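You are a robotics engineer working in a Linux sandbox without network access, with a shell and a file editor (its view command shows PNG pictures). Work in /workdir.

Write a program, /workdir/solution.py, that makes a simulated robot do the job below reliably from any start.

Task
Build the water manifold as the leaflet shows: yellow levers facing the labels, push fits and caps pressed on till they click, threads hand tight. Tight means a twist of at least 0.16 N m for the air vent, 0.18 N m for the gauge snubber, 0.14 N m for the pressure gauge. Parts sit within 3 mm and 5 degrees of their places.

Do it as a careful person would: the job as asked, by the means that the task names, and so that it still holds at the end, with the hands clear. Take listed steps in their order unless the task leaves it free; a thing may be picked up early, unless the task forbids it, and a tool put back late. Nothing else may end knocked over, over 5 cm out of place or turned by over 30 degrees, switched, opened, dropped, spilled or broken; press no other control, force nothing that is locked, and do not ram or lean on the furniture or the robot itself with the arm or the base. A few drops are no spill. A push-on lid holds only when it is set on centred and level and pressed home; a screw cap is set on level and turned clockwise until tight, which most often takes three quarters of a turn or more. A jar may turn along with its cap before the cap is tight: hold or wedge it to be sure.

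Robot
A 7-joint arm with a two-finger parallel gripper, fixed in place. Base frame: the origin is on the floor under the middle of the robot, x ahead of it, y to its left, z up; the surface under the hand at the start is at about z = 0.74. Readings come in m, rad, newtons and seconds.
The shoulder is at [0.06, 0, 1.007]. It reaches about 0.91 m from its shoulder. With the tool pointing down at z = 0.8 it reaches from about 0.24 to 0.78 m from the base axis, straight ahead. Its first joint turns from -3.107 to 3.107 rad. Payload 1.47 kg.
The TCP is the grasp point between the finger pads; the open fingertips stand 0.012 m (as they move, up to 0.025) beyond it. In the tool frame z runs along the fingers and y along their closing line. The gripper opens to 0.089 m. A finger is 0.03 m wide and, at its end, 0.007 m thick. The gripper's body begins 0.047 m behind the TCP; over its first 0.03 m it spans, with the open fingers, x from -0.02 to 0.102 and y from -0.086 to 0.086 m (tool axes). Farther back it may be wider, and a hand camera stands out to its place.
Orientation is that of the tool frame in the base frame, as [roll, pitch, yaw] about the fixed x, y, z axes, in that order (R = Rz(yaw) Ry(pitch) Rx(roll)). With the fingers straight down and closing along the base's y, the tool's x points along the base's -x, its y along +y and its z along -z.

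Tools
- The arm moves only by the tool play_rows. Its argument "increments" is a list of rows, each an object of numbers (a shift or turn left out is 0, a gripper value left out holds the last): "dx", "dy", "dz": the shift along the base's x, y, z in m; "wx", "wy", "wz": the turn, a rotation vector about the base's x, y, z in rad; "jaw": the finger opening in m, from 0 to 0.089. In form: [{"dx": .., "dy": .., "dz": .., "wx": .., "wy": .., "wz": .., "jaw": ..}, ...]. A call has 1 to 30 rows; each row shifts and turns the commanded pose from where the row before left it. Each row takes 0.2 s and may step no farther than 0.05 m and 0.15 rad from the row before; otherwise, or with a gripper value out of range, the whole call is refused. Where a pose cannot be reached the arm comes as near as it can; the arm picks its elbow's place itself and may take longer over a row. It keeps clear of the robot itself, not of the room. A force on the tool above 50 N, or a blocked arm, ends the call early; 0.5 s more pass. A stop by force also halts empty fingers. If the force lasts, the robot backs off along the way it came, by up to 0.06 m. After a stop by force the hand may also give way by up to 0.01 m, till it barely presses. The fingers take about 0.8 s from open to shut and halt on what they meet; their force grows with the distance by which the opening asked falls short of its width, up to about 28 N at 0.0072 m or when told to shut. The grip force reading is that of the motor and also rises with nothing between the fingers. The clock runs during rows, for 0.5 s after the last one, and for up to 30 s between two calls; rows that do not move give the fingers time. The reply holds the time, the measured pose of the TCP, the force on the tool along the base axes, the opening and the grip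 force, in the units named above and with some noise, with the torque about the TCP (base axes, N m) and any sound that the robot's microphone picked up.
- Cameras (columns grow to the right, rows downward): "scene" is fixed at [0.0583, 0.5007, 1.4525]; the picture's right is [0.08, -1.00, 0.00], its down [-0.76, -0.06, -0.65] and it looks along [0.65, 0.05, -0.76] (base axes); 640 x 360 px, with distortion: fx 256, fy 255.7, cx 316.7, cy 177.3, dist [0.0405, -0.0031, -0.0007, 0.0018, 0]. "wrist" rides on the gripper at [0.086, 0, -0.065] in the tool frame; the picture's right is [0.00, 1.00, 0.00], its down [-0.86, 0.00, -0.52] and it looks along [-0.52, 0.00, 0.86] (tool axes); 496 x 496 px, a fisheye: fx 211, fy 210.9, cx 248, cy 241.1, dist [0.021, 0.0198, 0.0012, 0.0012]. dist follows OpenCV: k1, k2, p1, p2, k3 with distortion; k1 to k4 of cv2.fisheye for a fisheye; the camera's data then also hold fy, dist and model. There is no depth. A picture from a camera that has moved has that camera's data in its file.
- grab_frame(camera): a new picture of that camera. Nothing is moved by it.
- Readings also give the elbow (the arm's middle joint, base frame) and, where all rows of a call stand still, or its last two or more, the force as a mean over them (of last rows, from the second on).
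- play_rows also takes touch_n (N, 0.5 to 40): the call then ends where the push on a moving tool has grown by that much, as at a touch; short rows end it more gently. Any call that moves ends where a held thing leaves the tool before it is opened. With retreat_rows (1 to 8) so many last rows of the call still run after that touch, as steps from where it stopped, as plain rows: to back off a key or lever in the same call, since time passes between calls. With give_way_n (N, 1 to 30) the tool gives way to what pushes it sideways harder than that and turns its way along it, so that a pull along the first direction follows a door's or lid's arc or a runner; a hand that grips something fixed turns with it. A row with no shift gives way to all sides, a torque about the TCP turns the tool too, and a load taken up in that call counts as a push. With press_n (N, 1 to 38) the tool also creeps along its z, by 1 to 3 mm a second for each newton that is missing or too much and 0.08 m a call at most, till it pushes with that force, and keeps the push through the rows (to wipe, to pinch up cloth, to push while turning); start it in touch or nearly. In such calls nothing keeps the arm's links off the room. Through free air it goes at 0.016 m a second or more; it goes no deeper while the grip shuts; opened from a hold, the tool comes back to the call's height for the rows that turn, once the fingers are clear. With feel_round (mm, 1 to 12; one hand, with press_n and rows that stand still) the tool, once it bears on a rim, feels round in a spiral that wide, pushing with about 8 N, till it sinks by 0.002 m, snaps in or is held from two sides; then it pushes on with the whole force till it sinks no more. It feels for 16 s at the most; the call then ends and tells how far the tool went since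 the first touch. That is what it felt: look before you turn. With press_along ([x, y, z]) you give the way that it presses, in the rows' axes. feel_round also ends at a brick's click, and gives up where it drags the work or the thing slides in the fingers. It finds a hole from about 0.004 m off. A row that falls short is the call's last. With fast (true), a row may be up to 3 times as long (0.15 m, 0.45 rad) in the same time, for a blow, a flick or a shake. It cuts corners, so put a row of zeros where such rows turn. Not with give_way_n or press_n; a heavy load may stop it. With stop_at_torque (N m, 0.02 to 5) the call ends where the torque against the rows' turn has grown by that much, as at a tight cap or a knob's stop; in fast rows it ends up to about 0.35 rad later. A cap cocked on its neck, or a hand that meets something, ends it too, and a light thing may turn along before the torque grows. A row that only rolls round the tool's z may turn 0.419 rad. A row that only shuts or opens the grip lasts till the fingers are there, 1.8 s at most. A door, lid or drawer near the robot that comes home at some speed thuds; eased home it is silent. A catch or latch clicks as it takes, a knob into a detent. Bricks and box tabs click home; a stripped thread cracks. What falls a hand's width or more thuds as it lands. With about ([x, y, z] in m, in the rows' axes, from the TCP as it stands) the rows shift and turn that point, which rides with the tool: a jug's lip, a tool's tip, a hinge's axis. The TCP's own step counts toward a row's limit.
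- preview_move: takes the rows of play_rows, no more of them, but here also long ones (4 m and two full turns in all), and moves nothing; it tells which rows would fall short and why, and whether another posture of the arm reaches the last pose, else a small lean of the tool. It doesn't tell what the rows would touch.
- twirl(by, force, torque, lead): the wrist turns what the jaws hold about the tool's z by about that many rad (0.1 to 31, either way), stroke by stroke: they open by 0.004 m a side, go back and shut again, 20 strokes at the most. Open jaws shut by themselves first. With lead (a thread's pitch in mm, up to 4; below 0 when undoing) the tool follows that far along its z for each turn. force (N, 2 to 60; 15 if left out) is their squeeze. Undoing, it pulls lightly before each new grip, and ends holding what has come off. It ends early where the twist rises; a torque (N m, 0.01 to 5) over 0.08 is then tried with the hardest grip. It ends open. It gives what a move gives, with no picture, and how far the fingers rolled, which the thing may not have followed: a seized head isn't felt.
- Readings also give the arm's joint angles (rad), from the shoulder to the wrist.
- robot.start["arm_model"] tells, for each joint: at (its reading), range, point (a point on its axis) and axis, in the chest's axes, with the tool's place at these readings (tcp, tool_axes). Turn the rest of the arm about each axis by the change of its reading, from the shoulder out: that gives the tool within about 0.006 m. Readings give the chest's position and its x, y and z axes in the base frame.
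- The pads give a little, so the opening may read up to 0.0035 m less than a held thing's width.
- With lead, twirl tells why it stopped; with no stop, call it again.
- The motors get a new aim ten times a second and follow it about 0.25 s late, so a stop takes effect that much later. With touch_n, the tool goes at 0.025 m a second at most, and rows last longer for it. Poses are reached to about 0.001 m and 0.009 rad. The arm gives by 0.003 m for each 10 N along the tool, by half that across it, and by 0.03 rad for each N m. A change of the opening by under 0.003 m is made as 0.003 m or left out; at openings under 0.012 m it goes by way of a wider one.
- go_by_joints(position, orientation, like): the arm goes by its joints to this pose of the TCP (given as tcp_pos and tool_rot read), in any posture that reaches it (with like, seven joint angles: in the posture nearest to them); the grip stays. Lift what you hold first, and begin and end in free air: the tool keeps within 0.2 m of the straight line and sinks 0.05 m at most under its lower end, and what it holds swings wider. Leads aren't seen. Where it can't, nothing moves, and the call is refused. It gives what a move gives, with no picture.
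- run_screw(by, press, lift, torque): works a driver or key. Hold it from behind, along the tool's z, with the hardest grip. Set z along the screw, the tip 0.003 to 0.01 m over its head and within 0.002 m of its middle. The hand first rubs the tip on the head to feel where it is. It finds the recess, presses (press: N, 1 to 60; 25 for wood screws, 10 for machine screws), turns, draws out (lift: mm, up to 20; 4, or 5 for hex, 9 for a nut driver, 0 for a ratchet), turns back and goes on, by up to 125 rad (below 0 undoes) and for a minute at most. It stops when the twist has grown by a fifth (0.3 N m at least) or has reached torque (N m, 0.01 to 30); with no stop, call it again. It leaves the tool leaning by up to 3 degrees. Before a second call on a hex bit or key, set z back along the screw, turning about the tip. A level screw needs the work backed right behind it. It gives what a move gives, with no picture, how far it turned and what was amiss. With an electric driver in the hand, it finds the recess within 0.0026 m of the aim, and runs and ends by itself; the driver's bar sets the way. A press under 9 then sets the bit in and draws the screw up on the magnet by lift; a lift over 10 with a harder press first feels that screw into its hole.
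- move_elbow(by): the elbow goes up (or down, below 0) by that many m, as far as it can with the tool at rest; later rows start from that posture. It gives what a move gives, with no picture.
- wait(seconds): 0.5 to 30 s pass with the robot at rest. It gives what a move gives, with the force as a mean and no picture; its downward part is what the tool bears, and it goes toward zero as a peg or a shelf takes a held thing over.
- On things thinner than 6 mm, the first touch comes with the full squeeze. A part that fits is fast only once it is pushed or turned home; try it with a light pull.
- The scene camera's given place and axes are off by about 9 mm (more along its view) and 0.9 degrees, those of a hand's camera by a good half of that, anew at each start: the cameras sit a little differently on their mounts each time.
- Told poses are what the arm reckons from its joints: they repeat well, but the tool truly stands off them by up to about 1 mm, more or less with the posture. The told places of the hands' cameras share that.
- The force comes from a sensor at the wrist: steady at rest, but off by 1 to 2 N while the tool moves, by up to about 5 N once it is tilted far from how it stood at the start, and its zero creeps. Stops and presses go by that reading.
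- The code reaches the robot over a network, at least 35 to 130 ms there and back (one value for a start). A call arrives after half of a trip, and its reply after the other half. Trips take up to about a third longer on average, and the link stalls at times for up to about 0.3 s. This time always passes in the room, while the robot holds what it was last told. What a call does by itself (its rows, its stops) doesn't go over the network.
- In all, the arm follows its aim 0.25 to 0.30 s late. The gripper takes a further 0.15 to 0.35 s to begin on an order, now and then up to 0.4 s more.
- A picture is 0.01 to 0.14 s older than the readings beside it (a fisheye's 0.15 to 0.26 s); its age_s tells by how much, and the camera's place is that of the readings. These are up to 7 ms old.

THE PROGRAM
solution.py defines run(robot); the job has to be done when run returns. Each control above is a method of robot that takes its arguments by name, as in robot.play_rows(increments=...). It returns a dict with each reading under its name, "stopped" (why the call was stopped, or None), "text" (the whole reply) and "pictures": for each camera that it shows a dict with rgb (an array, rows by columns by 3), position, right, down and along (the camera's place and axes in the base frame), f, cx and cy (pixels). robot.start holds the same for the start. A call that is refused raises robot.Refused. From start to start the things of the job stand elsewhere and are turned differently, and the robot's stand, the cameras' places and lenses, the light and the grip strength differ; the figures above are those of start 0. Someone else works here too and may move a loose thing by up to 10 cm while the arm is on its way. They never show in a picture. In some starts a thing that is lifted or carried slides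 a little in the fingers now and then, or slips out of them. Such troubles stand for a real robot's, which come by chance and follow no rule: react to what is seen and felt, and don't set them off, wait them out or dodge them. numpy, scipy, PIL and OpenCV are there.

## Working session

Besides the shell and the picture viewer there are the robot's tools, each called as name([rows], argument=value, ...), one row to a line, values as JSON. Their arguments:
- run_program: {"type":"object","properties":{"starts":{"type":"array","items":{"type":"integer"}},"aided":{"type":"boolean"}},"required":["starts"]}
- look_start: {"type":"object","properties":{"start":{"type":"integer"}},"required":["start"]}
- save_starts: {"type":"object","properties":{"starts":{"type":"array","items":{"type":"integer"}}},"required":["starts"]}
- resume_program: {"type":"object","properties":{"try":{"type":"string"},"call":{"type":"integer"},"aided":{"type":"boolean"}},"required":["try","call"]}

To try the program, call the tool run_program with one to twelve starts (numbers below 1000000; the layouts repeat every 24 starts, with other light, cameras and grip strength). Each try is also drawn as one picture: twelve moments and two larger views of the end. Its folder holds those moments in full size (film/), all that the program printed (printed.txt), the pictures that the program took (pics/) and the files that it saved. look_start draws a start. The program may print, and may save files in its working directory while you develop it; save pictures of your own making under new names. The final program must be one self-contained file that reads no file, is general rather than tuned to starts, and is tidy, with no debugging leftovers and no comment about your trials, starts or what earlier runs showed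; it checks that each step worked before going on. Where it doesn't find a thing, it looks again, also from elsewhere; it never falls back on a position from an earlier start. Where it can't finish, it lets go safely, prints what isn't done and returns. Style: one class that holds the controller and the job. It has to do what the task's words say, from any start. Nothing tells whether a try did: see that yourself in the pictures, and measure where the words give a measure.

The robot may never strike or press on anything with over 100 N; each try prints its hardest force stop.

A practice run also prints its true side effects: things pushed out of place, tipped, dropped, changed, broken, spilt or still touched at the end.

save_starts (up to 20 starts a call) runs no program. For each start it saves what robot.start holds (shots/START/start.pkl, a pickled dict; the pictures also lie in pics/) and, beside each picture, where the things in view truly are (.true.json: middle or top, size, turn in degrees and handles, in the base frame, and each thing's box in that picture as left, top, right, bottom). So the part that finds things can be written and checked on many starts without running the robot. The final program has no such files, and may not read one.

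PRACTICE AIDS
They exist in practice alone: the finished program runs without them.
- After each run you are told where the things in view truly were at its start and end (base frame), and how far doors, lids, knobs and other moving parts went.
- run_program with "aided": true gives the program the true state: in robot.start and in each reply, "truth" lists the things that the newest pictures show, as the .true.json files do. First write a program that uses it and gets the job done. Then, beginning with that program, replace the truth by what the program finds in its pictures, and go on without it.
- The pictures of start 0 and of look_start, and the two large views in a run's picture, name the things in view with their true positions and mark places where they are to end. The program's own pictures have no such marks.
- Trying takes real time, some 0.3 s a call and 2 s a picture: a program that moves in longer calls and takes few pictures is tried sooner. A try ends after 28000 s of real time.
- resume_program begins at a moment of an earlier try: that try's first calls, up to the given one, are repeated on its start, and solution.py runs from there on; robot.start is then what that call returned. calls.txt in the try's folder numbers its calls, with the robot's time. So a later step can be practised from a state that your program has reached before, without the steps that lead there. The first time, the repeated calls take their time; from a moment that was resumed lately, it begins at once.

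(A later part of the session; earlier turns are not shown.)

run_program(starts=[0,25,26,27,28,29,30,31,32,33,34,35], aided=true)

```text
start 0: the program ran to its end; ended at 70 s after 49 calls; force stops 0; side effects: none; picture: runs/016_start0/film.png
truly, at the start (base frame, m): label bar middle [0.657, 0.283, 0.747], turned -45.0 degrees; push-fit valve middle [0.297, 0.456, 0.77], turned -46.0 degrees; red riser middle [0.374, 0.474, 0.799], turned -42.0 degrees; test cap middle [0.459, 0.269, 0.75], turned 43.0 degrees; push-fit valve middle [0.327, 0.422, 0.77], turned -53.0 degrees; red riser middle [0.445, 0.41, 0.799], turned -42.0 degrees; test cap middle [0.488, 0.21, 0.75], turned 125.0 degrees; push-fit valve middle [0.377, 0.354, 0.77], turned 97.0 degrees; blue riser middle [0.338, 0.507, 0.799], turned -42.0 degrees; test cap middle [0.545, 0.122, 0.75], turned -48.0 degrees; push-fit valve middle [0.254, 0.413, 0.77], turned 166.0 degrees; blue riser middle [0.48, 0.378, 0.799], turned -42.0 degrees; test cap middle [0.518, 0.256, 0.75], turned 143.0 degrees; push-fit valve middle [0.379, 0.569, 0.77], turned -97.0 degrees; blue riser middle [0.409, 0.442, 0.799], turned -42.0 degrees; test cap middle [0.598, 0.249, 0.75], turned -119.0 degrees
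truly, at the end (base frame, m): label bar middle [0.657, 0.283, 0.747], turned -45.0 degrees; push-fit valve middle [0.297, 0.456, 0.77], turned -46.0 degrees; red riser middle [0.374, 0.474, 0.799], turned -42.0 degrees; test cap middle [0.459, 0.269, 0.75], turned 43.0 degrees; push-fit valve middle [0.327, 0.422, 0.77], turned -53.0 degrees; red riser middle [0.445, 0.41, 0.799], turned -42.0 degrees; test cap middle [0.488, 0.21, 0.75], turned 125.0 degrees; push-fit valve middle [0.377, 0.354, 0.77], turned 97.0 degrees; blue riser middle [0.338, 0.507, 0.799], turned -42.0 degrees; test cap middle [0.545, 0.122, 0.75], turned -48.0 degrees; push-fit valve middle [0.254, 0.413, 0.77], turned 166.0 degrees; blue riser middle [0.48, 0.378, 0.799], turned -42.0 degrees; test cap middle [0.518, 0.256, 0.75], turned 143.0 degrees; push-fit valve middle [0.379, 0.569, 0.77], turned -97.0 degrees; blue riser middle [0.409, 0.442, 0.799], turned -42.0 degrees; test cap middle [0.598, 0.249, 0.75], turned -119.0 degrees
6.7 [ 0.     -0.0001  0.0004] [0.588, 0.11, 0.042, 1.85, 0.127, 0.653, -0.239]
0.59 0.64 0.46 -45.0 0.774 0.63 0.44 -45.0
12.2 [ 0.0002 -0.0001 -0.0001] [0.731, 0.702, 0.279, 1.489, 0.14, 0.405, -0.525]
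15.3 [ 0.      0.0002 -0.0006] [1.326, 0.682, -0.511, 1.595, 0.005, 0.48, 0.634]
18.6 [ 0.0002 -0.0005  0.0005] [0.48, 0.553, 0.134, 1.637, 0.251, 0.705, -0.899]
22.7 [ 0.0008 -0.0006 -0.0005] [1.0, 0.747, -0.503, 1.604, 0.237, 0.246, 0.246]
25.2 [ 0.0002 -0.0008 -0.0002] [0.309, 0.761, 0.03, 1.295, 0.305, 0.667, -0.654]
29.1 [-0.0002  0.0007 -0.0004] [0.742, 0.463, -0.494, 1.834, 0.08, 0.492, 0.36]
32.5 [ 0.0002  0.0006 -0.0003] [0.0, 0.106, 0.161, 2.313, 1.019, 0.391, -1.525]
35.8 [ 0.0004  0.0003 -0.0005] [0.157, 0.487, 0.133, 1.649, 0.335, 1.033, -1.733]
39.1 [ 0.0002  0.0008 -0.0004] [0.286, -0.265, 0.305, 2.73, 0.927, 0.215, -1.051]
43.2 [ 0.0002 -0.0005 -0.0002] [-1.223, -0.527, 2.039, 1.915, 0.295, 0.881, 0.988]
47.3 [ 0.0003  0.0003 -0.0001] [0.586, -0.33, 0.422, 2.873, 0.257, -0.028, -0.009]
51.4 [-0.0009 -0.0006 -0.001 ] [1.754, -0.066, -0.728, 2.443, 0.778, 0.443, -1.389]
55.3 [-0.0003 -0.0001  0.0001] [1.916, 0.328, -0.867, 2.059, 0.265, 0.541, 0.124]
54.14606070518494
touch 65.9 base [532.6 310.6  34.8] e [ 0.6 -0.4 -0.2] F [0.4, 0.1, 0.7] T [-0.04, 0.07, 0.02] 0.0428 0.1 []
s 66.7 base [532.3 310.8  31.7] e [ 0.3 -0.2 -0.3] F [0.5, 0.0, 0.3] T [-0.02, 0.07, 0.04] 0.0428 0.0 []
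s 67.5 base [532.5 311.   28.8] e [ 0.5  0.  -0.2] F [0.3, 0.1, 0.5] T [-0.04, 0.04, 0.02] 0.0428 0.0 []
s 68.3 base [532.4 311.   28.1] e [0.4 0.  2.1] F [-1.5, -0.7, 4.9] T [-0.09, 0.08, 0.04] 0.0432 0.3 []

start 25: the program ran to its end; ended at 51 s after 42 calls; force stops 0; side effects: none; picture: runs/016_start25/film.png
truly, at the start (base frame, m): label bar middle [0.535, 0.194, 0.747], turned -45.0 degrees; push-fit valve middle [0.13, 0.375, 0.77], turned -73.0 degrees; red riser middle [0.218, 0.423, 0.799], turned -44.0 degrees; test cap middle [0.458, 0.161, 0.75], turned 89.0 degrees; push-fit valve middle [0.395, 0.347, 0.77], turned -168.0 degrees; red riser middle [0.287, 0.357, 0.799], turned -44.0 degrees; test cap middle [0.379, 0.115, 0.75], turned -103.0 degrees; push-fit valve middle [0.39, 0.254, 0.77], turned 171.0 degrees; blue riser middle [0.183, 0.457, 0.799], turned -44.0 degrees; test cap middle [0.694, 0.244, 0.75], turned -175.0 degrees; push-fit valve middle [0.294, 0.26, 0.77], turned 3.0 degrees; blue riser middle [0.322, 0.323, 0.799], turned -44.0 degrees; test cap middle [0.357, 0.169, 0.75], turned -135.0 degrees; push-fit valve middle [0.291, 0.536, 0.77], turned 53.0 degrees; blue riser middle [0.252, 0.39, 0.799], turned -44.0 degrees; test cap middle [0.498, 0.126, 0.75], turned 84.0 degrees
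truly, at the end (base frame, m): label bar middle [0.535, 0.194, 0.747], turned -45.0 degrees; push-fit valve middle [0.13, 0.375, 0.77], turned -73.0 degrees; red riser middle [0.218, 0.423, 0.799], turned -44.0 degrees; test cap middle [0.458, 0.161, 0.75], turned 89.0 degrees; push-fit valve middle [0.395, 0.347, 0.77], turned -168.0 degrees; red riser middle [0.287, 0.357, 0.799], turned -44.0 degrees; test cap middle [0.379, 0.115, 0.75], turned -103.0 degrees; push-fit valve middle [0.39, 0.254, 0.77], turned 171.0 degrees; blue riser middle [0.183, 0.457, 0.799], turned -44.0 degrees; test cap middle [0.694, 0.244, 0.75], turned -175.0 degrees; push-fit valve middle [0.294, 0.26, 0.77], turned 3.0 degrees; blue riser middle [0.322, 0.323, 0.799], turned -44.0 degrees; test cap middle [0.357, 0.169, 0.75], turned -135.0 degrees; push-fit valve middle [0.291, 0.536, 0.77], turned 53.0 degrees; blue riser middle [0.252, 0.39, 0.799], turned -44.0 degrees; test cap middle [0.498, 0.126, 0.75], turned 84.0 degrees
6.6 [-0.0004 -0.0001  0.0004] [0.641, -0.443, 0.007, 2.409, 0.117, 0.642, -0.211]
0.705 0.505 0.37 -45.0 0.791 0.48 0.375 -45.0
12.0 [-0.0001  0.      0.0005] [0.913, 0.286, 0.227, 2.128, 0.353, 0.145, -0.532]
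15.3 [-0.0003 -0.0003  0.0003] [1.946, 0.335, -0.92, 2.19, -0.297, 0.351, 1.016]
18.5 [ 0.0003  0.0002 -0.0001] [1.14, 0.087, -0.463, 2.311, 0.497, 0.518, -1.026]
21.9 [-0.0004 -0.0006 -0.0002] [1.642, 0.426, -0.955, 2.297, 0.454, 0.009, 0.12]
24.4 [-0.0004  0.0002  0.0004] [0.579, 0.246, -0.25, 2.089, 0.639, 0.442, -0.969]
27.6 [ 0.0001 -0.0003 -0.0002] [0.738, -0.073, -0.518, 2.459, -0.466, 0.363, 0.703]
30.7 [ 0.0002 -0.0001 -0.0001] [0.902, -0.761, -1.183, 2.871, -0.572, 0.312, -0.541]
34.0 [ 0.0002 -0.0002 -0.    ] [1.824, -0.75, -1.497, 2.313, -0.513, 0.927, -1.169]
  note 36.5 base [284.1 142.3 150.5] e [0. 0. 0.] F [-0.1, 0.3, -1.7] T [0.08, -0.1, -0.02] 0.0889 0.1 ['out of reach, approached as far as the arm can: row 8 (row 8: joint 2, 4 at its end (1 is at the shoulder); short by 0.009 m and 0.052 rad)']
37.6 [0.0093 0.0007 0.0003] [1.229, -2.011, -1.215, 3.159, -1.419, 1.517, 0.368]
41.3 [ 0.0002 -0.0001 -0.0003] [2.677, -0.775, -1.314, 2.32, -1.04, 1.337, 2.147]
44.6 [-0.      0.0003 -0.0003] [2.094, -1.445, -0.806, 3.129, -1.407, 1.318, 1.414]
47.7 [-0.0003  0.0001 -0.0007] [2.456, -1.429, -1.276, 2.794, -1.466, 1.042, 0.445]
50.8 [ 0.      0.0005 -0.0002] [2.911, -1.002, -1.318, 2.354, -1.347, 1.272, 1.438]
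43.05584192276001

start 26: the program ran to its end; ended at 54 s after 42 calls; force stops 0; side effects: none; picture: runs/016_start26/film.png
truly, at the start (base frame, m): label bar middle [0.515, 0.515, 0.747], turned 0.0 degrees; push-fit valve middle [0.348, 0.389, 0.77], turned -171.0 degrees; red riser middle [0.186, 0.474, 0.799], turned 1.0 degrees; test cap middle [0.432, 0.332, 0.75], turned 180.0 degrees; push-fit valve middle [0.181, 0.763, 0.77], turned -122.0 degrees; red riser middle [0.282, 0.476, 0.799], turned 1.0 degrees; test cap middle [0.207, 0.541, 0.75], turned 101.0 degrees; push-fit valve middle [0.262, 0.385, 0.77], turned -166.0 degrees; blue riser middle [0.138, 0.472, 0.799], turned 1.0 degrees; test cap middle [0.468, 0.398, 0.75], turned 98.0 degrees; push-fit valve middle [0.079, 0.4, 0.77], turned -49.0 degrees; blue riser middle [0.33, 0.477, 0.799], turned 1.0 degrees; test cap middle [0.646, 0.378, 0.75], turned -42.0 degrees; push-fit valve middle [0.34, 0.54, 0.77], turned 39.0 degrees; blue riser middle [0.234, 0.475, 0.799], turned 1.0 degrees; test cap middle [0.512, 0.337, 0.75], turned 65.0 degrees
truly, at the end (base frame, m): label bar middle [0.515, 0.515, 0.747], turned 0.0 degrees; push-fit valve middle [0.348, 0.389, 0.77], turned -171.0 degrees; red riser middle [0.186, 0.474, 0.799], turned 1.0 degrees; test cap middle [0.432, 0.332, 0.75], turned 180.0 degrees; push-fit valve middle [0.181, 0.763, 0.77], turned -122.0 degrees; red riser middle [0.282, 0.476, 0.799], turned 1.0 degrees; test cap middle [0.207, 0.541, 0.75], turned 101.0 degrees; push-fit valve middle [0.262, 0.385, 0.77], turned -166.0 degrees; blue riser middle [0.138, 0.472, 0.799], turned 1.0 degrees; test cap middle [0.468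, 0.398, 0.75], turned 98.0 degrees; push-fit valve middle [0.079, 0.4, 0.77], turned -49.0 degrees; blue riser middle [0.33, 0.477, 0.799], turned 1.0 degrees; test cap middle [0.646, 0.378, 0.75], turned -42.0 degrees; push-fit valve middle [0.34, 0.54, 0.77], turned 39.0 degrees; blue riser middle [0.234, 0.475, 0.799], turned 1.0 degrees; test cap middle [0.512, 0.337, 0.75], turned 65.0 degrees
5.0 [0.0002 0.0002 0.0005] [0.941, 0.047, -0.061, 1.887, 0.466, 0.827, -0.942]
0.687 0.385 0.605 0.0 0.65 0.38 0.6 0.0
10.6 [-0.0001  0.0004  0.0001] [1.124, 0.361, 0.26, 1.934, 0.705, 0.49, -1.318]
14.0 [ 0.     -0.0001 -0.0001] [1.749, 0.358, -0.45, 2.093, 0.173, 0.197, 0.075]
17.6 [ 0.0001 -0.0002  0.0001] [0.904, 0.515, 0.049, 1.656, 0.391, 0.862, -1.388]
21.1 [-0.0001 -0.0001  0.0002] [1.206, 0.634, -0.211, 1.691, 0.59, 0.188, -0.513]
24.7 [-0.0007  0.     -0.0004] [0.754, 1.031, -0.04, 0.794, 0.463, 1.023, -1.018]
28.4 [-0.0006  0.0003  0.0007] [1.025, 0.642, -0.428, 1.541, 0.429, 0.593, -0.278]
32.6 [ 0.0002  0.0002 -0.0005] [0.401, 0.433, 0.014, 1.819, 0.808, 0.798, -1.712]
36.2 [ 0.0003 -0.0002 -0.0008] [0.592, 0.75, 0.073, 1.194, 0.278, 1.344, -2.049]
39.8 [ 0.0004  0.     -0.0003] [0.51, -0.094, 0.059, 2.485, 0.857, 0.62, -1.682]
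43.6 [ 0.0007  0.0001 -0.0007] [0.26, -0.049, 0.962, 2.332, -0.215, 0.648, 0.86]
47.1 [ 0.0009  0.0002 -0.0007] [1.148, -0.599, -0.229, 2.962, 0.716, 0.347, -1.269]
50.4 [ 0.0003 -0.0002 -0.0002] [1.44, -0.349, -0.361, 2.656, 0.579, 0.82, -1.84]
54.0 [0.0007 0.0001 0.0002] [1.21, -0.192, 0.195, 2.546, 0.22, 0.449, -0.347]
42.78720688819885

start 27: the program ran to its end; ended at 52 s after 42 calls; force stops 0; side effects: none; picture: runs/016_start27/film.png
truly, at the start (base frame, m): label bar middle [0.524, 0.229, 0.747], turned -41.0 degrees; push-fit valve middle [0.371, 0.401, 0.77], turned -6.0 degrees; red riser middle [0.249, 0.403, 0.799], turned -42.0 degrees; test cap middle [0.197, 0.369, 0.75], turned 133.0 degrees; push-fit valve middle [0.295, 0.543, 0.77], turned -146.0 degrees; red riser middle [0.32, 0.339, 0.799], turned -42.0 degrees; test cap middle [0.196, 0.297, 0.75], turned -22.0 degrees; push-fit valve middle [0.325, 0.205, 0.77], turned 11.0 degrees; blue riser middle [0.213, 0.435, 0.799], turned -42.0 degrees; test cap middle [0.363, 0.089, 0.75], turned -71.0 degrees; push-fit valve middle [0.367, 0.153, 0.77], turned 54.0 degrees; blue riser middle [0.356, 0.307, 0.799], turned -42.0 degrees; test cap middle [0.41, 0.059, 0.75], turned 131.0 degrees; push-fit valve middle [0.383, 0.234, 0.77], turned -17.0 degrees; blue riser middle [0.284, 0.371, 0.799], turned -42.0 degrees; test cap middle [0.498, 0.142, 0.75], turned 62.0 degrees
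truly, at the end (base frame, m): label bar middle [0.524, 0.229, 0.747], turned -41.0 degrees; push-fit valve middle [0.371, 0.401, 0.77], turned -6.0 degrees; red riser middle [0.249, 0.403, 0.799], turned -42.0 degrees; test cap middle [0.197, 0.369, 0.75], turned 133.0 degrees; push-fit valve middle [0.295, 0.543, 0.77], turned -146.0 degrees; red riser middle [0.32, 0.339, 0.799], turned -42.0 degrees; test cap middle [0.196, 0.297, 0.75], turned -22.0 degrees; push-fit valve middle [0.325, 0.205, 0.77], turned 11.0 degrees; blue riser middle [0.213, 0.435, 0.799], turned -42.0 degrees; test cap middle [0.363, 0.089, 0.75], turned -71.0 degrees; push-fit valve middle [0.367, 0.153, 0.77], turned 54.0 degrees; blue riser middle [0.356, 0.307, 0.799], turned -42.0 degrees; test cap middle [0.41, 0.059, 0.75], turned 131.0 degrees; push-fit valve middle [0.383, 0.234, 0.77], turned -17.0 degrees; blue riser middle [0.284, 0.371, 0.799], turned -42.0 degrees; test cap middle [0.498, 0.142, 0.75], turned 62.0 degrees
6.2 [ 0.      0.0002 -0.0003] [0.66, -0.489, 0.028, 2.449, 0.103, 0.646, -0.164]
0.724 0.485 0.375 -45.0 0.769 0.48 0.375 -45.0
11.5 [-0.0001 -0.0003 -0.    ] [0.92, 0.284, 0.22, 2.129, 0.358, 0.143, -0.536]
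14.7 [ 0.0001 -0.0003  0.0008] [1.976, 0.347, -0.949, 2.19, -0.246, 0.351, 0.977]
17.9 [ 0.     -0.0001 -0.0002] [1.159, 0.087, -0.48, 2.313, 0.497, 0.518, -1.028]
21.2 [ 0.0005  0.     -0.0004] [1.642, 0.429, -0.955, 2.29, 0.464, 0.016, 0.112]
24.6 [-0.0004  0.001  -0.0002] [0.578, 0.248, -0.25, 2.086, 0.648, 0.445, -0.974]
27.9 [-0.0005  0.0015 -0.0004] [0.749, -0.077, -0.525, 2.463, -0.476, 0.36, 0.721]
31.1 [-0.0003  0.0009 -0.0008] [0.915, -0.775, -1.204, 2.871, -0.63, 0.316, -0.501]
35.3 [-0.0004 -0.0002 -0.0007] [1.826, -0.785, -1.496, 2.314, -0.546, 0.937, -1.15]
  note 37.8 base [284.1 142.2 150.6] e [0. 0. 0.] F [-0.4, 0.1, -0.4] T [-0.01, -0.04, -0.01] 0.0889 0.1 ['out of reach, approached as far as the arm can: row 8 (row 8: joint 2, 4 at its end (1 is at the shoulder); short by 0.009 m and 0.052 rad)']
38.9 [0.0092 0.0004 0.0003] [1.225, -2.009, -1.216, 3.157, -1.414, 1.513, 0.37]
42.5 [-0.0001 -0.0004 -0.0002] [2.683, -0.775, -1.314, 2.318, -1.042, 1.346, 2.142]
45.8 [ 0.0003  0.0003 -0.0003] [2.103, -1.433, -0.798, 3.126, -1.403, 1.323, 1.422]
49.0 [-0.0002 -0.0008 -0.0006] [2.454, -1.429, -1.271, 2.798, -1.47, 1.047, 0.442]
52.2 [-0.0003 -0.0002  0.0005] [2.908, -0.988, -1.318, 2.354, -1.34, 1.264, 1.428]
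51.74171185493469

start 28: the program ran to its end; ended at 58 s after 42 calls; force stops 0; side effects: none; picture: runs/016_start28/film.png
truly, at the start (base frame, m): label bar middle [0.554, 0.369, 0.747], turned 131.0 degrees; push-fit valve middle [0.205, 0.546, 0.77], turned 165.0 degrees; red riser middle [0.273, 0.589, 0.799], turned -45.0 degrees; test cap middle [0.337, 0.396, 0.75], turned 67.0 degrees; push-fit valve middle [0.454, 0.719, 0.77], turned -151.0 degrees; red riser middle [0.341, 0.521, 0.799], turned -45.0 degrees; test cap middle [0.449, 0.479, 0.75], turned -47.0 degrees; push-fit valve middle [0.176, 0.493, 0.77], turned 38.0 degrees; blue riser middle [0.239, 0.623, 0.799], turned -45.0 degrees; test cap middle [0.409, 0.541, 0.75], turned 121.0 degrees; push-fit valve middle [0.287, 0.448, 0.77], turned 58.0 degrees; blue riser middle [0.375, 0.487, 0.799], turned -45.0 degrees; test cap middle [0.495, 0.347, 0.75], turned -27.0 degrees; push-fit valve middle [0.32, 0.686, 0.77], turned -65.0 degrees; blue riser middle [0.307, 0.555, 0.799], turned -45.0 degrees; test cap middle [0.494, 0.28, 0.75], turned -40.0 degrees
truly, at the end (base frame, m): label bar middle [0.554, 0.369, 0.747], turned 131.0 degrees; push-fit valve middle [0.205, 0.546, 0.77], turned 165.0 degrees; red riser middle [0.273, 0.589, 0.799], turned -45.0 degrees; test cap middle [0.337, 0.396, 0.75], turned 67.0 degrees; push-fit valve middle [0.454, 0.719, 0.77], turned -151.0 degrees; red riser middle [0.341, 0.521, 0.799], turned -45.0 degrees; test cap middle [0.449, 0.479, 0.75], turned -47.0 degrees; push-fit valve middle [0.176, 0.493, 0.77], turned 38.0 degrees; blue riser middle [0.239, 0.623, 0.799], turned -45.0 degrees; test cap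 middle [0.409, 0.541, 0.75], turned 121.0 degrees; push-fit valve middle [0.287, 0.448, 0.77], turned 58.0 degrees; blue riser middle [0.375, 0.487, 0.799], turned -45.0 degrees; test cap middle [0.495, 0.347, 0.75], turned -27.0 degrees; push-fit valve middle [0.32, 0.686, 0.77], turned -65.0 degrees; blue riser middle [0.307, 0.555, 0.799], turned -45.0 degrees; test cap middle [0.494, 0.28, 0.75], turned -40.0 degrees
6.8 [ 0.     -0.0003  0.    ] [0.857, 0.01, 0.016, 1.972, -0.077, 0.623, 0.136]
0.598 0.53 0.535 -45.0 0.788 0.515 0.545 -45.0
13.2 [ 0.0009 -0.0007  0.0006] [1.002, 0.822, 0.225, 1.283, -0.112, 0.449, -0.117]
17.2 [-0.0005  0.0004 -0.0006] [1.461, 0.784, -0.424, 1.365, -0.171, 0.675, 0.972]
21.1 [-0.0011  0.0012 -0.0002] [0.682, 0.499, 0.197, 1.749, 0.106, 0.592, -0.546]
25.3 [-0.0004 -0.0004  0.0001] [1.299, 0.693, -0.579, 1.682, -0.12, 0.311, 0.777]
28.7 [-0.0009  0.0015 -0.0001] [0.492, 0.545, 0.082, 1.676, 0.15, 0.449, -0.349]
32.6 [ 0.0004 -0.0001  0.0007] [1.019, 0.262, -0.496, 2.072, -0.288, 0.504, 0.88]
35.8 [0.0001 0.0002 0.0005] [1.396, -0.225, -0.874, 2.695, 0.618, 0.002, -0.925]
40.0 [ 0.0004 -0.0008 -0.0002] [1.396, 0.457, -0.988, 1.934, 0.862, 1.056, -1.843]
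44.2 [ 0.0008  0.0003 -0.0001] [0.834, -0.347, 0.014, 2.871, -0.356, 0.082, 0.412]
47.6 [-0.0003  0.      0.0003] [0.826, 0.45, 0.483, 1.693, -0.527, 1.094, 1.784]
51.0 [0.0002 0.0002 0.0005] [0.724, -0.197, 0.527, 2.623, -0.897, 0.227, 1.326]
54.2 [0.0003 0.0004 0.0005] [1.084, 0.108, 0.29, 2.309, 0.649, 0.271, -0.97]
57.5 [ 0.0005 -0.      0.0004] [1.566, 0.414, -0.244, 1.784, -0.147, 0.667, 0.674]
45.02622413635254

start 29: the program ran to its end; ended at 52 s after 42 calls; force stops 0; side effects: none; picture: runs/016_start29/film.png
truly, at the start (base frame, m): label bar middle [0.546, 0.276, 0.747], turned -43.0 degrees; push-fit valve middle [0.407, 0.278, 0.77], turned -5.0 degrees; red riser middle [0.247, 0.477, 0.799], turned -44.0 degrees; test cap middle [0.341, 0.466, 0.75], turned -40.0 degrees; push-fit valve middle [0.31, 0.507, 0.77], turned -140.0 degrees; red riser middle [0.316, 0.411, 0.799], turned -44.0 degrees; test cap middle [0.23, 0.333, 0.75], turned -139.0 degrees; push-fit valve middle [0.436, 0.656, 0.77], turned -172.0 degrees; blue riser middle [0.212, 0.51, 0.799], turned -44.0 degrees; test cap middle [0.4, 0.144, 0.75], turned 164.0 degrees; push-fit valve middle [0.197, 0.374, 0.77], turned 20.0 degrees; blue riser middle [0.351, 0.378, 0.799], turned -44.0 degrees; test cap middle [0.352, 0.24, 0.75], turned 162.0 degrees; push-fit valve middle [0.436, 0.572, 0.77], turned -47.0 degrees; blue riser middle [0.282, 0.444, 0.799], turned -44.0 degrees; test cap middle [0.561, 0.147, 0.75], turned 165.0 degrees
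truly, at the end (base frame, m): label bar middle [0.546, 0.276, 0.747], turned -43.0 degrees; push-fit valve middle [0.407, 0.278, 0.77], turned -5.0 degrees; red riser middle [0.247, 0.477, 0.799], turned -44.0 degrees; test cap middle [0.341, 0.466, 0.75], turned -40.0 degrees; push-fit valve middle [0.31, 0.507, 0.77], turned -140.0 degrees; red riser middle [0.316, 0.411, 0.799], turned -44.0 degrees; push-fit valve middle [0.436, 0.656, 0.77], turned -172.0 degrees; blue riser middle [0.212, 0.51, 0.799], turned -44.0 degrees; test cap middle [0.4, 0.144, 0.75], turned 164.0 degrees; push-fit valve middle [0.197, 0.374, 0.77], turned 20.0 degrees; blue riser middle [0.351, 0.378, 0.799], turned -44.0 degrees; test cap middle [0.352, 0.24, 0.75], turned 162.0 degrees; push-fit valve middle [0.436, 0.572, 0.77], turned -47.0 degrees; blue riser middle [0.282, 0.444, 0.799], turned -44.0 degrees; test cap middle [0.561, 0.147, 0.75], turned 165.0 degrees; air vent middle [0.26, 0.553, 0.772], turned 141.0 degrees
7.0 [ 0.      0.0002 -0.0001] [0.754, -0.368, 0.03, 2.354, 0.014, 0.611, -0.01]
0.715 0.485 0.425 -45.0 0.668 0.485 0.445 -45.0
12.8 [-0.0004 -0.0003 -0.    ] [0.939, 0.473, 0.229, 1.866, 0.042, 0.211, -0.236]
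16.0 [-0.0002  0.0005  0.0006] [1.728, 0.49, -0.672, 1.913, -0.208, 0.459, 0.99]
19.3 [-0.0004 -0.0002 -0.    ] [0.831, 0.218, -0.054, 2.138, 0.38, 0.511, -0.834]
22.7 [-0.0001 -0.0002  0.0001] [1.529, 0.504, -0.831, 2.114, 0.049, 0.105, 0.562]
25.4 [ 0.0001  0.0002 -0.0002] [0.445, 0.325, 0.005, 1.995, 0.414, 0.386, -0.684]
28.6 [ 0.0005 -0.0006  0.0003] [0.833, 0.017, -0.461, 2.356, -0.464, 0.41, 0.853]
31.8 [-0.0001  0.0001 -0.    ] [1.047, -0.579, -1.059, 2.882, -0.44, 0.136, -0.408]
35.2 [-0.0004 -0.0002 -0.0004] [2.084, -0.661, -1.609, 2.241, -0.431, 0.848, -1.103]
38.6 [0.0004 0.     0.0001] [0.929, -0.899, -0.401, 3.161, -0.637, 0.353, 0.347]
42.2 [-0.0004  0.     -0.0001] [0.909, 0.084, 0.309, 2.152, -0.365, 0.918, 1.707]
45.6 [ 0.0001  0.0002 -0.0004] [1.1, -0.616, 0.208, 2.993, -0.681, 0.271, 1.134]
48.8 [-0.     -0.0003 -0.0004] [2.255, -0.365, -0.993, 2.704, -0.265, 0.168, -0.274]
52.0 [ 0.0003 -0.0001 -0.0005] [1.991, 0.11, -0.646, 2.217, -0.227, 0.555, 0.752]
52.81622123718262

start 30: the program ran to its end; ended at 56 s after 42 calls; force stops 0; side effects: none; picture: runs/016_start30/film.png
truly, at the start (base frame, m): label bar middle [0.632, -0.234, 0.747], turned -82.0 degrees; push-fit valve middle [0.45, -0.136, 0.77], turned 63.0 degrees; red riser middle [0.549, 0.14, 0.799], turned -86.0 degrees; test cap middle [0.476, 0.153, 0.75], turned -63.0 degrees; push-fit valve middle [0.617, 0.146, 0.77], turned -160.0 degrees; red riser middle [0.555, 0.044, 0.799], turned -86.0 degrees; test cap middle [0.546, -0.101, 0.75], turned 65.0 degrees; push-fit valve middle [0.676, 0.208, 0.77], turned 95.0 degrees; blue riser middle [0.546, 0.188, 0.799], turned -86.0 degrees; test cap middle [0.489, -0.188, 0.75], turned -111.0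 degrees; push-fit valve middle [0.423, 0.126, 0.77], turned -23.0 degrees; blue riser middle [0.558, -0.004, 0.799], turned -86.0 degrees; test cap middle [0.469, -0.351, 0.75], turned -161.0 degrees; push-fit valve middle [0.624, 0.011, 0.77], turned -69.0 degrees; blue riser middle [0.552, 0.092, 0.799], turned -86.0 degrees; test cap middle [0.553, -0.197, 0.75], turned -175.0 degrees
truly, at the end (base frame, m): label bar middle [0.632, -0.234, 0.747], turned -82.0 degrees; push-fit valve middle [0.45, -0.136, 0.77], turned 63.0 degrees; red riser middle [0.549, 0.14, 0.799], turned -86.0 degrees; test cap middle [0.476, 0.153, 0.75], turned -63.0 degrees; push-fit valve middle [0.617, 0.146, 0.77], turned -160.0 degrees; red riser middle [0.555, 0.044, 0.799], turned -86.0 degrees; test cap middle [0.546, -0.101, 0.75], turned 65.0 degrees; push-fit valve middle [0.676, 0.208, 0.77], turned 95.0 degrees; blue riser middle [0.546, 0.188, 0.799], turned -86.0 degrees; test cap middle [0.489, -0.188, 0.75], turned -111.0 degrees; push-fit valve middle [0.423, 0.126, 0.77], turned -23.0 degrees; blue riser middle [0.558, -0.004, 0.799], turned -86.0 degrees; test cap middle [0.469, -0.351, 0.75], turned -161.0 degrees; push-fit valve middle [0.624, 0.011, 0.77], turned -69.0 degrees; blue riser middle [0.552, 0.092, 0.799], turned -86.0 degrees; test cap middle [0.553, -0.197, 0.75], turned -175.0 degrees
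6.6 [ 0.0002  0.     -0.0002] [-0.188, -0.202, 0.0, 2.199, 0.175, 0.618, -0.304]
0.666 0.7 -0.085 -90.0 0.807 0.7 -0.085 -90.0
12.2 [0.0001 0.0001 0.0001] [0.009, 0.464, 0.223, 1.85, 0.356, 0.274, -0.656]
15.5 [-0.0001 -0.0002  0.0003] [0.817, 0.508, -0.723, 1.941, 0.007, 0.367, 0.665]
18.9 [-0.0003  0.0002  0.0004] [-0.131, 0.323, -0.072, 1.974, 0.443, 0.623, -1.049]
23.1 [-0.0004 -0.0007 -0.0006] [0.403, 0.569, -0.637, 1.955, 0.382, 0.112, 0.108]
26.6 [ 0.0005  0.0005 -0.0007] [-0.443, 0.518, -0.049, 1.686, 0.48, 0.548, -0.846]
30.0 [ 0.0003  0.0004 -0.0003] [0.119, 0.271, -0.682, 2.135, 0.054, 0.38, 0.318]
33.3 [ 0.0005  0.001  -0.0001] [-0.271, -0.087, -0.457, 2.515, 1.019, 0.422, -1.628]
36.8 [ 0.0002  0.0008 -0.0004] [-0.234, 0.288, -0.37, 1.948, 0.538, 1.014, -1.943]
41.0 [ 0.0006 -0.0001  0.0004] [-0.281, -0.588, -0.01, 3.0, 0.611, 0.251, -0.845]
45.3 [-0.0001 -0.0008  0.    ] [-1.539, -0.379, 1.672, 2.206, 0.188, 0.805, 1.08]
48.7 [-0.0004 -0.0005 -0.0002] [-0.037, -0.693, 0.44, 3.096, 0.433, 0.122, -0.019]
52.0 [-0.0003 -0.0004  0.0003] [0.834, -0.342, -0.539, 2.719, 0.496, 0.323, -1.117]
55.4 [-0.0001 -0.0006 -0.0004] [0.394, 0.016, -0.042, 2.316, -0.251, 0.496, 0.555]
48.326937437057495

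start 31: the program ran to its end; ended at 51 s after 42 calls; force stops 0; side effects: none; picture: runs/016_start31/film.png
truly, at the start (base frame, m): label bar middle [0.571, 0.179, 0.747], turned -39.0 degrees; push-fit valve middle [0.313, 0.136, 0.77], turned -124.0 degrees; red riser middle [0.286, 0.367, 0.799], turned -46.0 degrees; test cap middle [0.344, 0.186, 0.75], turned 32.0 degrees; push-fit valve middle [0.446, 0.305, 0.77], turned 111.0 degrees; red riser middle [0.353, 0.299, 0.799], turned -46.0 degrees; test cap middle [0.375, 0.113, 0.75], turned -16.0 degrees; push-fit valve middle [0.477, 0.518, 0.77], turned 41.0 degrees; blue riser middle [0.252, 0.402, 0.799], turned -46.0 degrees; test cap middle [0.42, 0.362, 0.75], turned -178.0 degrees; push-fit valve middle [0.265, 0.304, 0.77], turned -118.0 degrees; blue riser middle [0.386, 0.265, 0.799], turned -46.0 degrees; test cap middle [0.447, 0.108, 0.75], turned -126.0 degrees; push-fit valve middle [0.459, 0.016, 0.77], turned 78.0 degrees; blue riser middle [0.319, 0.333, 0.799], turned -46.0 degrees; test cap middle [0.438, 0.164, 0.75], turned 155.0 degrees
truly, at the end (base frame, m): label bar middle [0.571, 0.179, 0.747], turned -39.0 degrees; push-fit valve middle [0.313, 0.136, 0.77], turned -124.0 degrees; red riser middle [0.286, 0.367, 0.799], turned -46.0 degrees; test cap middle [0.344, 0.186, 0.75], turned 32.0 degrees; push-fit valve middle [0.446, 0.305, 0.77], turned 111.0 degrees; red riser middle [0.353, 0.299, 0.799], turned -46.0 degrees; test cap middle [0.375, 0.113, 0.75], turned -16.0 degrees; push-fit valve middle [0.477, 0.518, 0.77], turned 41.0 degrees; blue riser middle [0.252, 0.402, 0.799], turned -46.0 degrees; test cap middle [0.42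, 0.362, 0.75], turned -178.0 degrees; push-fit valve middle [0.265, 0.304, 0.77], turned -118.0 degrees; blue riser middle [0.386, 0.265, 0.799], turned -46.0 degrees; test cap middle [0.447, 0.108, 0.75], turned -126.0 degrees; push-fit valve middle [0.459, 0.016, 0.77], turned 78.0 degrees; blue riser middle [0.319, 0.333, 0.799], turned -46.0 degrees; test cap middle [0.438, 0.164, 0.75], turned 155.0 degrees
6.6 [ 0.      0.0002 -0.0001] [0.545, -0.482, 0.009, 2.435, 0.199, 0.67, -0.354]
0.722 0.515 0.335 -45.0 0.76 0.51 0.335 -45.0
11.9 [ 0.     -0.0005 -0.0003] [0.85, 0.229, 0.222, 2.182, 0.621, 0.173, -0.84]
15.0 [ 0.0003  0.0004 -0.0004] [1.929, 0.286, -0.993, 2.269, -0.302, 0.286, 0.93]
18.2 [-0.0002 -0.0001  0.0003] [1.1, 0.096, -0.538, 2.293, 0.548, 0.569, -1.169]
21.7 [ 0.0001 -0.0003  0.0001] [1.464, 0.403, -0.843, 2.262, 0.703, 0.002, -0.206]
24.4 [ 0.0002  0.0001 -0.0002] [0.646, 0.323, -0.433, 1.995, 0.777, 0.541, -1.136]
27.4 [-0.0001  0.0005  0.0005] [1.045, -0.003, -0.916, 2.4, -0.304, 0.33, 0.485]
30.6 [ 0.0002  0.0001 -0.0004] [1.005, -0.782, -1.342, 2.74, -0.585, 0.375, -0.628]
33.9 [ 0.0002  0.0001 -0.0002] [1.833, -0.822, -1.559, 2.211, -0.567, 1.014, -1.234]
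37.5 [ 0.     -0.0003  0.0003] [0.88, -1.717, -1.164, 3.156, -1.222, 1.176, 0.117]
40.8 [-0.0004  0.0001  0.    ] [2.117, -0.391, -1.019, 2.44, -0.717, 0.998, 1.813]
  note 43.0 base [206.6 229.8 158.1] e [0. 0. 0.] F [0.1, 0.1, 0.4] T [-0.04, 0.06, -0.01] 0.0888 0.0 ['out of reach, approached as far as the arm can: row 8 (row 8: joint 4 at its end (1 is at the shoulder); short by 0.014 m and 0.105 rad)']
44.1 [0.0101 0.0102 0.0006] [1.838, -1.552, -0.817, 3.159, -1.36, 1.319, 1.257]
47.4 [ 0.0004  0.0001 -0.0005] [2.224, -1.557, -1.262, 2.869, -1.388, 1.115, 0.246]
50.7 [-0.0004 -0.0001 -0.    ] [2.714, -1.061, -1.246, 2.457, -1.349, 1.279, 1.356]
51.42345571517944

start 32: the program ran to its end; ended at 59 s after 42 calls; force stops 0; side effects: none; picture: runs/016_start32/film.png
truly, at the start (base frame, m): label bar middle [0.596, 0.204, 0.747], turned -37.0 degrees; push-fit valve middle [0.272, 0.25, 0.77], turned -134.0 degrees; red riser middle [0.309, 0.412, 0.799], turned -45.0 degrees; test cap middle [0.45, 0.179, 0.75], turned 72.0 degrees; push-fit valve middle [0.354, 0.565, 0.77], turned -17.0 degrees; red riser middle [0.377, 0.345, 0.799], turned -45.0 degrees; test cap middle [0.408, 0.225, 0.75], turned 0.0 degrees; push-fit valve middle [0.28, 0.333, 0.77], turned -4.0 degrees; blue riser middle [0.275, 0.446, 0.799], turned -45.0 degrees; test cap middle [0.465, 0.119, 0.75], turned 45.0 degrees; push-fit valve middle [0.337, 0.296, 0.77], turned 124.0 degrees; blue riser middle [0.411, 0.311, 0.799], turned -45.0 degrees; test cap middle [0.5, 0.055, 0.75], turned 42.0 degrees; push-fit valve middle [0.441, 0.551, 0.77], turned -90.0 degrees; blue riser middle [0.343, 0.378, 0.799], turned -45.0 degrees; test cap middle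 [0.548, 0.023, 0.75], turned 61.0 degrees
truly, at the end (base frame, m): label bar middle [0.596, 0.204, 0.747], turned -37.0 degrees; red riser middle [0.309, 0.412, 0.799], turned -45.0 degrees; test cap middle [0.45, 0.179, 0.75], turned 72.0 degrees; push-fit valve middle [0.354, 0.565, 0.77], turned -17.0 degrees; red riser middle [0.377, 0.345, 0.799], turned -45.0 degrees; test cap middle [0.408, 0.225, 0.75], turned 0.0 degrees; push-fit valve middle [0.28, 0.333, 0.77], turned -4.0 degrees; blue riser middle [0.275, 0.446, 0.799], turned -45.0 degrees; test cap middle [0.465, 0.119, 0.75], turned 45.0 degrees; push-fit valve middle [0.337, 0.296, 0.77], turned 124.0 degrees; blue riser middle [0.411, 0.311, 0.799], turned -45.0 degrees; test cap middle [0.5, 0.055, 0.75], turned 42.0 degrees; push-fit valve middle [0.441, 0.551, 0.77], turned -90.0 degrees; blue riser middle [0.343, 0.378, 0.799], turned -45.0 degrees; test cap middle [0.548, 0.023, 0.75], turned 61.0 degrees; air vent middle [0.332, 0.482, 0.772], turned 8.0 degrees
6.7 [-0.0001  0.      0.0001] [0.562, -0.253, -0.003, 2.244, 0.195, 0.628, -0.36]
0.619 0.57 0.37 -45.0 0.732 0.555 0.375 -45.0
12.9 [0.0001 0.     0.0003] [0.775, 0.394, 0.253, 1.957, 0.4, 0.236, -0.684]
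16.5 [-0.0001 -0.0001  0.0001] [1.686, 0.445, -0.789, 2.053, -0.047, 0.323, 0.709]
20.1 [-0.0005 -0.0002  0.0005] [0.707, 0.255, -0.133, 2.072, 0.483, 0.604, -1.096]
23.6 [-0.0001 -0.0001 -0.    ] [1.23, 0.504, -0.663, 2.059, 0.401, 0.063, 0.072]
27.1 [-0.0003  0.0009  0.0004] [0.382, 0.45, -0.11, 1.787, 0.559, 0.531, -0.923]
31.3 [0.0007 0.0002 0.0008] [0.878, 0.192, -0.679, 2.215, -0.033, 0.358, 0.349]
34.8 [0.     0.0006 0.0004] [0.766, -0.192, -0.756, 2.588, 0.888, 0.384, -1.581]
38.4 [ 0.0003  0.0006 -0.0003] [0.789, 0.262, -0.649, 2.021, 0.597, 1.037, -2.021]
42.0 [ 0.0002  0.0002 -0.0002] [0.527, -0.737, -0.141, 3.091, 0.347, 0.295, -0.695]
46.3 [-0.0004 -0.0001 -0.0006] [-0.485, -0.216, 1.452, 2.297, -0.051, 0.784, 1.272]
51.8 [-0.0005 -0.     -0.0004] [1.342, -0.899, -0.571, 3.086, -1.204, 0.494, 1.038]
55.2 [-0.     -0.0002 -0.0002] [2.143, -0.838, -1.243, 2.749, -0.916, 0.475, -0.086]
58.6 [ 0.0002 -0.0005 -0.0002] [2.316, -0.131, -1.154, 2.382, -0.492, 0.532, 0.756]
49.81835436820984

start 33: the program ran to its end; ended at 53 s after 42 calls; force stops 0; side effects: none; picture: runs/016_start33/film.png
truly, at the start (base frame, m): label bar middle [0.569, 0.149, 0.747], turned -43.0 degrees; push-fit valve middle [0.146, 0.344, 0.77], turned 18.0 degrees; red riser middle [0.294, 0.353, 0.799], turned -50.0 degrees; test cap middle [0.433, 0.112, 0.75], turned 47.0 degrees; push-fit valve middle [0.262, 0.258, 0.77], turned -42.0 degrees; red riser middle [0.356, 0.279, 0.799], turned -50.0 degrees; test cap middle [0.506, 0.136, 0.75], turned 138.0 degrees; push-fit valve middle [0.366, 0.379, 0.77], turned 111.0 degrees; blue riser middle [0.263, 0.39, 0.799], turned -50.0 degrees; test cap middle [0.193, 0.318, 0.75], turned 48.0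 degrees; push-fit valve middle [0.432, 0.174, 0.77], turned 45.0 degrees; blue riser middle [0.387, 0.242, 0.799], turned -50.0 degrees; test cap middle [0.492, 0.087, 0.75], turned 161.0 degrees; push-fit valve middle [0.353, 0.163, 0.77], turned 23.0 degrees; blue riser middle [0.325, 0.316, 0.799], turned -50.0 degrees; test cap middle [0.392, 0.061, 0.75], turned -76.0 degrees
truly, at the end (base frame, m): label bar middle [0.569, 0.149, 0.747], turned -43.0 degrees; push-fit valve middle [0.146, 0.344, 0.77], turned 18.0 degrees; red riser middle [0.294, 0.353, 0.799], turned -50.0 degrees; test cap middle [0.433, 0.112, 0.75], turned 47.0 degrees; push-fit valve middle [0.262, 0.258, 0.77], turned -42.0 degrees; red riser middle [0.356, 0.279, 0.799], turned -50.0 degrees; test cap middle [0.506, 0.136, 0.75], turned 138.0 degrees; push-fit valve middle [0.366, 0.379, 0.77], turned 111.0 degrees; blue riser middle [0.263, 0.39, 0.799], turned -50.0 degrees; test cap middle [0.193, 0.318, 0.75], turned 48.0 degrees; push-fit valve middle [0.432, 0.174, 0.77], turned 45.0 degrees; blue riser middle [0.387, 0.242, 0.799], turned -50.0 degrees; test cap middle [0.492, 0.087, 0.75], turned 161.0 degrees; push-fit valve middle [0.353, 0.163, 0.77], turned 23.0 degrees; blue riser middle [0.325, 0.316, 0.799], turned -50.0 degrees; test cap middle [0.392, 0.061, 0.75], turned -76.0 degrees
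6.4 [-0.0003  0.0002 -0.0002] [0.527, -0.435, 0.037, 2.4, 0.204, 0.654, -0.354]
0.655 0.525 0.345 -45.0 0.802 0.52 0.335 -45.0
11.8 [-0.0001 -0.0003 -0.0005] [0.813, 0.244, 0.241, 2.159, 0.592, 0.185, -0.834]
15.0 [ 0.0002  0.0001 -0.0004] [1.897, 0.307, -0.977, 2.255, -0.248, 0.276, 0.878]
18.1 [-0.001  -0.0003 -0.    ] [1.002, 0.117, -0.452, 2.265, 0.552, 0.574, -1.183]
21.5 [-0.      0.      0.0004] [1.4, 0.41, -0.796, 2.234, 0.679, 0.007, -0.202]
24.9 [-0.0002  0.0003 -0.0006] [0.555, 0.342, -0.344, 1.957, 0.735, 0.545, -1.108]
28.1 [-0.0005  0.0002 -0.0002] [0.976, 0.04, -0.843, 2.372, -0.204, 0.325, 0.408]
32.1 [ 0.      0.0007 -0.0002] [1.025, -0.688, -1.314, 2.728, -0.403, 0.325, -0.745]
35.5 [ 0.0002  0.     -0.0003] [1.868, -0.733, -1.611, 2.185, -0.473, 0.976, -1.309]
39.0 [0.0006 0.0002 0.0002] [0.752, -1.356, -0.99, 3.157, -0.981, 0.808, -0.024]
42.5 [0.0002 0.0001 0.0005] [1.274, -0.195, -0.251, 2.459, -0.41, 0.84, 1.559]
  note 44.8 base [216.7 230.3 157.9] e [0. 0. 0.] F [0.2, 0.4, -0.2] T [-0.03, 0.01, -0.01] 0.0887 0.0 ['out of reach, approached as far as the arm can: row 8 (row 8: joint 4 at its end (1 is at the shoulder); short by 0.014 m and 0.105 rad)']
45.9 [0.0106 0.0103 0.001 ] [1.639, -1.377, -0.735, 3.157, -1.267, 1.066, 1.166]
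49.4 [ 0.0008 -0.0004 -0.0004] [2.117, -1.314, -1.236, 2.875, -1.267, 0.873, 0.157]
52.5 [ 0.0012 -0.0003 -0.    ] [2.541, -0.723, -1.232, 2.471, -1.143, 0.955, 1.236]
45.7978036403656

start 34: the program ran to its end; ended at 55 s after 42 calls; force stops 0; side effects: none; picture: runs/016_start34/film.png
truly, at the start (base frame, m): label bar middle [0.617, 0.195, 0.747], turned -45.0 degrees; push-fit valve middle [0.209, 0.35, 0.77], turned 8.0 degrees; red riser middle [0.312, 0.404, 0.799], turned -51.0 degrees; test cap middle [0.54, 0.181, 0.75], turned -66.0 degrees; push-fit valve middle [0.49, 0.205, 0.77], turned -147.0 degrees; red riser middle [0.372, 0.33, 0.799], turned -51.0 degrees; test cap middle [0.493, 0.105, 0.75], turned -110.0 degrees; push-fit valve middle [0.409, 0.191, 0.77], turned -85.0 degrees; blue riser middle [0.281, 0.442, 0.799], turned -51.0 degrees; test cap middle [0.454, 0.357, 0.75], turned 36.0 degrees; push-fit valve middle [0.457, 0.258, 0.77], turned -69.0 degrees; blue riser middle [0.402, 0.293, 0.799], turned -51.0 degrees; test cap middle [0.556, 0.089, 0.75], turned 53.0 degrees; push-fit valve middle [0.365, 0.239, 0.77], turned 92.0 degrees; blue riser middle [0.342, 0.367, 0.799], turned -51.0 degrees; test cap middle [0.506, 0.047, 0.75], turned -36.0 degrees
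truly, at the end (base frame, m): label bar middle [0.617, 0.195, 0.747], turned -45.0 degrees; push-fit valve middle [0.209, 0.35, 0.77], turned 8.0 degrees; red riser middle [0.312, 0.404, 0.799], turned -51.0 degrees; test cap middle [0.54, 0.181, 0.75], turned -66.0 degrees; push-fit valve middle [0.49, 0.205, 0.77], turned -147.0 degrees; red riser middle [0.372, 0.33, 0.799], turned -51.0 degrees; test cap middle [0.493, 0.105, 0.75], turned -110.0 degrees; push-fit valve middle [0.409, 0.191, 0.77], turned -85.0 degrees; blue riser middle [0.281, 0.442, 0.799], turned -51.0 degrees; test cap middle [0.454, 0.357, 0.75], turned 36.0 degrees; push-fit valve middle [0.457, 0.258, 0.77], turned -69.0 degrees; blue riser middle [0.402, 0.293, 0.799], turned -51.0 degrees; test cap middle [0.556, 0.089, 0.75], turned 53.0 degrees; push-fit valve middle [0.365, 0.239, 0.77], turned 92.0 degrees; blue riser middle [0.342, 0.367, 0.799], turned -51.0 degrees; test cap middle [0.506, 0.047, 0.75], turned -36.0 degrees
6.1 [ 0.0001 -0.0001  0.0001] [0.585, -0.236, 0.0, 2.234, 0.105, 0.606, -0.183]
0.514 0.58 0.37 -50.0 0.816 0.555 0.37 -45.0
12.2 [ 0.0017 -0.0009  0.0004] [0.759, 0.384, 0.262, 1.97, 0.419, 0.239, -0.712]
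16.1 [-0.0002 -0.0001  0.0004] [1.693, 0.435, -0.798, 2.068, -0.065, 0.318, 0.717]
19.4 [ 0.     -0.0003  0.0005] [0.709, 0.248, -0.141, 2.079, 0.476, 0.604, -1.098]
22.9 [-0.     -0.0002 -0.0002] [1.248, 0.508, -0.682, 2.065, 0.468, 0.065, 0.01]
26.2 [-0.0003  0.0006  0.0003] [0.374, 0.449, -0.11, 1.785, 0.559, 0.541, -0.932]
29.4 [-0.0001  0.0015  0.0004] [0.925, 0.195, -0.731, 2.22, -0.009, 0.354, 0.325]
33.4 [ 0.0006 -0.0004  0.0005] [0.74, -0.188, -0.747, 2.585, 0.892, 0.389, -1.597]
36.8 [ 0.0002 -0.0005  0.0004] [0.827, 0.269, -0.703, 2.019, 0.607, 1.051, -2.04]
40.1 [ 0.0006 -0.0006 -0.0001] [0.513, -0.75, -0.157, 3.098, 0.342, 0.302, -0.712]
43.5 [ 0.0002 -0.0006 -0.0001] [-0.429, -0.227, 1.389, 2.314, -0.038, 0.78, 1.255]
48.6 [ 0.0005 -0.0003 -0.0003] [1.302, -0.929, -0.565, 3.107, -1.171, 0.483, 0.977]
51.7 [-0.0002 -0.0008  0.0001] [2.101, -0.829, -1.215, 2.768, -0.894, 0.464, -0.11]
55.0 [ 0.0005 -0.0004 -0.    ] [2.22, -0.14, -1.065, 2.398, -0.482, 0.527, 0.738]
48.51219296455383

start 35: the program ran to its end; ended at 54 s after 42 calls; force stops 0; side effects: none; picture: runs/016_start35/film.png
truly, at the start (base frame, m): label bar middle [0.551, 0.318, 0.747], turned -45.0 degrees; push-fit valve middle [0.406, 0.706, 0.77], turned -84.0 degrees; red riser middle [0.293, 0.519, 0.799], turned -51.0 degrees; test cap middle [0.386, 0.315, 0.75], turned 134.0 degrees; push-fit valve middle [0.347, 0.243, 0.77], turned 136.0 degrees; red riser middle [0.353, 0.445, 0.799], turned -51.0 degrees; test cap middle [0.511, 0.236, 0.75], turned 19.0 degrees; push-fit valve middle [0.322, 0.63, 0.77], turned 19.0 degrees; blue riser middle [0.263, 0.557, 0.799], turned -51.0 degrees; test cap middle [0.31, 0.28, 0.75], turned 8.0 degrees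; push-fit valve middle [0.207, 0.465, 0.77], turned 53.0 degrees; blue riser middle [0.383, 0.407, 0.799], turned -51.0 degrees; test cap middle [0.468, 0.301, 0.75], turned 100.0 degrees; push-fit valve middle [0.26, 0.427, 0.77], turned -49.0 degrees; blue riser middle [0.323, 0.482, 0.799], turned -51.0 degrees; test cap middle [0.426, 0.202, 0.75], turned -42.0 degrees
truly, at the end (base frame, m): label bar middle [0.551, 0.318, 0.747], turned -45.0 degrees; push-fit valve middle [0.406, 0.706, 0.77], turned -84.0 degrees; red riser middle [0.293, 0.519, 0.799], turned -51.0 degrees; test cap middle [0.386, 0.315, 0.75], turned 134.0 degrees; push-fit valve middle [0.347, 0.243, 0.77], turned 136.0 degrees; red riser middle [0.353, 0.445, 0.799], turned -51.0 degrees; test cap middle [0.511, 0.236, 0.75], turned 19.0 degrees; push-fit valve middle [0.322, 0.63, 0.77], turned 19.0 degrees; blue riser middle [0.263, 0.557, 0.799], turned -51.0 degrees; test cap middle [0.31, 0.28, 0.75], turned 8.0 degrees; push-fit valve middle [0.207, 0.465, 0.77], turned 53.0 degrees; blue riser middle [0.383, 0.407, 0.799], turned -51.0 degrees; test cap middle [0.468, 0.301, 0.75], turned 100.0 degrees; push-fit valve middle [0.26, 0.427, 0.77], turned -49.0 degrees; blue riser middle [0.323, 0.482, 0.799], turned -51.0 degrees; test cap middle [0.426, 0.202, 0.75], turned -42.0 degrees
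6.4 [ 0.0001  0.0004 -0.0002] [0.778, -0.159, 0.028, 2.157, -0.005, 0.604, 0.023]
0.724 0.52 0.475 -45.0 0.724 0.52 0.475 -45.0
12.6 [0.0007 0.0002 0.0005] [0.939, 0.602, 0.208, 1.651, 0.054, 0.302, -0.276]
16.5 [-0.0004  0.0003 -0.0004] [1.571, 0.6, -0.564, 1.723, -0.15, 0.504, 0.915]
19.7 [ 0.0002 -0.0003 -0.0001] [0.674, 0.353, 0.099, 1.955, 0.284, 0.55, -0.766]
23.0 [ 0.0004  0.0006 -0.0005] [1.372, 0.604, -0.702, 1.915, 0.089, 0.171, 0.529]
26.2 [-0.0004  0.0019 -0.0002] [0.41, 0.456, 0.061, 1.803, 0.302, 0.435, -0.574]
30.1 [-0.0003  0.0006 -0.0002] [0.93, 0.169, -0.525, 2.196, -0.297, 0.435, 0.761]
33.2 [ 0.0001  0.0007 -0.0002] [1.241, -0.382, -1.009, 2.772, 0.183, 0.059, -0.784]
36.5 [ 0.0001  0.0008 -0.0004] [2.435, -0.461, -1.941, 2.091, -0.119, 0.808, -1.309]
39.8 [-0.0004 -0.0001  0.0002] [0.815, -0.579, -0.113, 3.042, -0.152, 0.138, 0.063]
43.9 [-0.0001 -0.0005 -0.0001] [0.445, 0.286, 0.784, 1.976, -0.552, 1.011, 1.773]
47.1 [-0.0001 -0.0006 -0.    ] [0.73, -0.487, 0.532, 2.915, -0.337, 0.108, 0.824]
50.4 [ 0.0003 -0.0002 -0.0001] [2.372, -0.209, -1.077, 2.567, 0.295, 0.197, -0.759]
53.5 [-0.0001 -0.0005 -0.    ] [2.239, 0.337, -0.976, 2.082, 0.185, 0.564, 0.407]
47.13447570800781
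```

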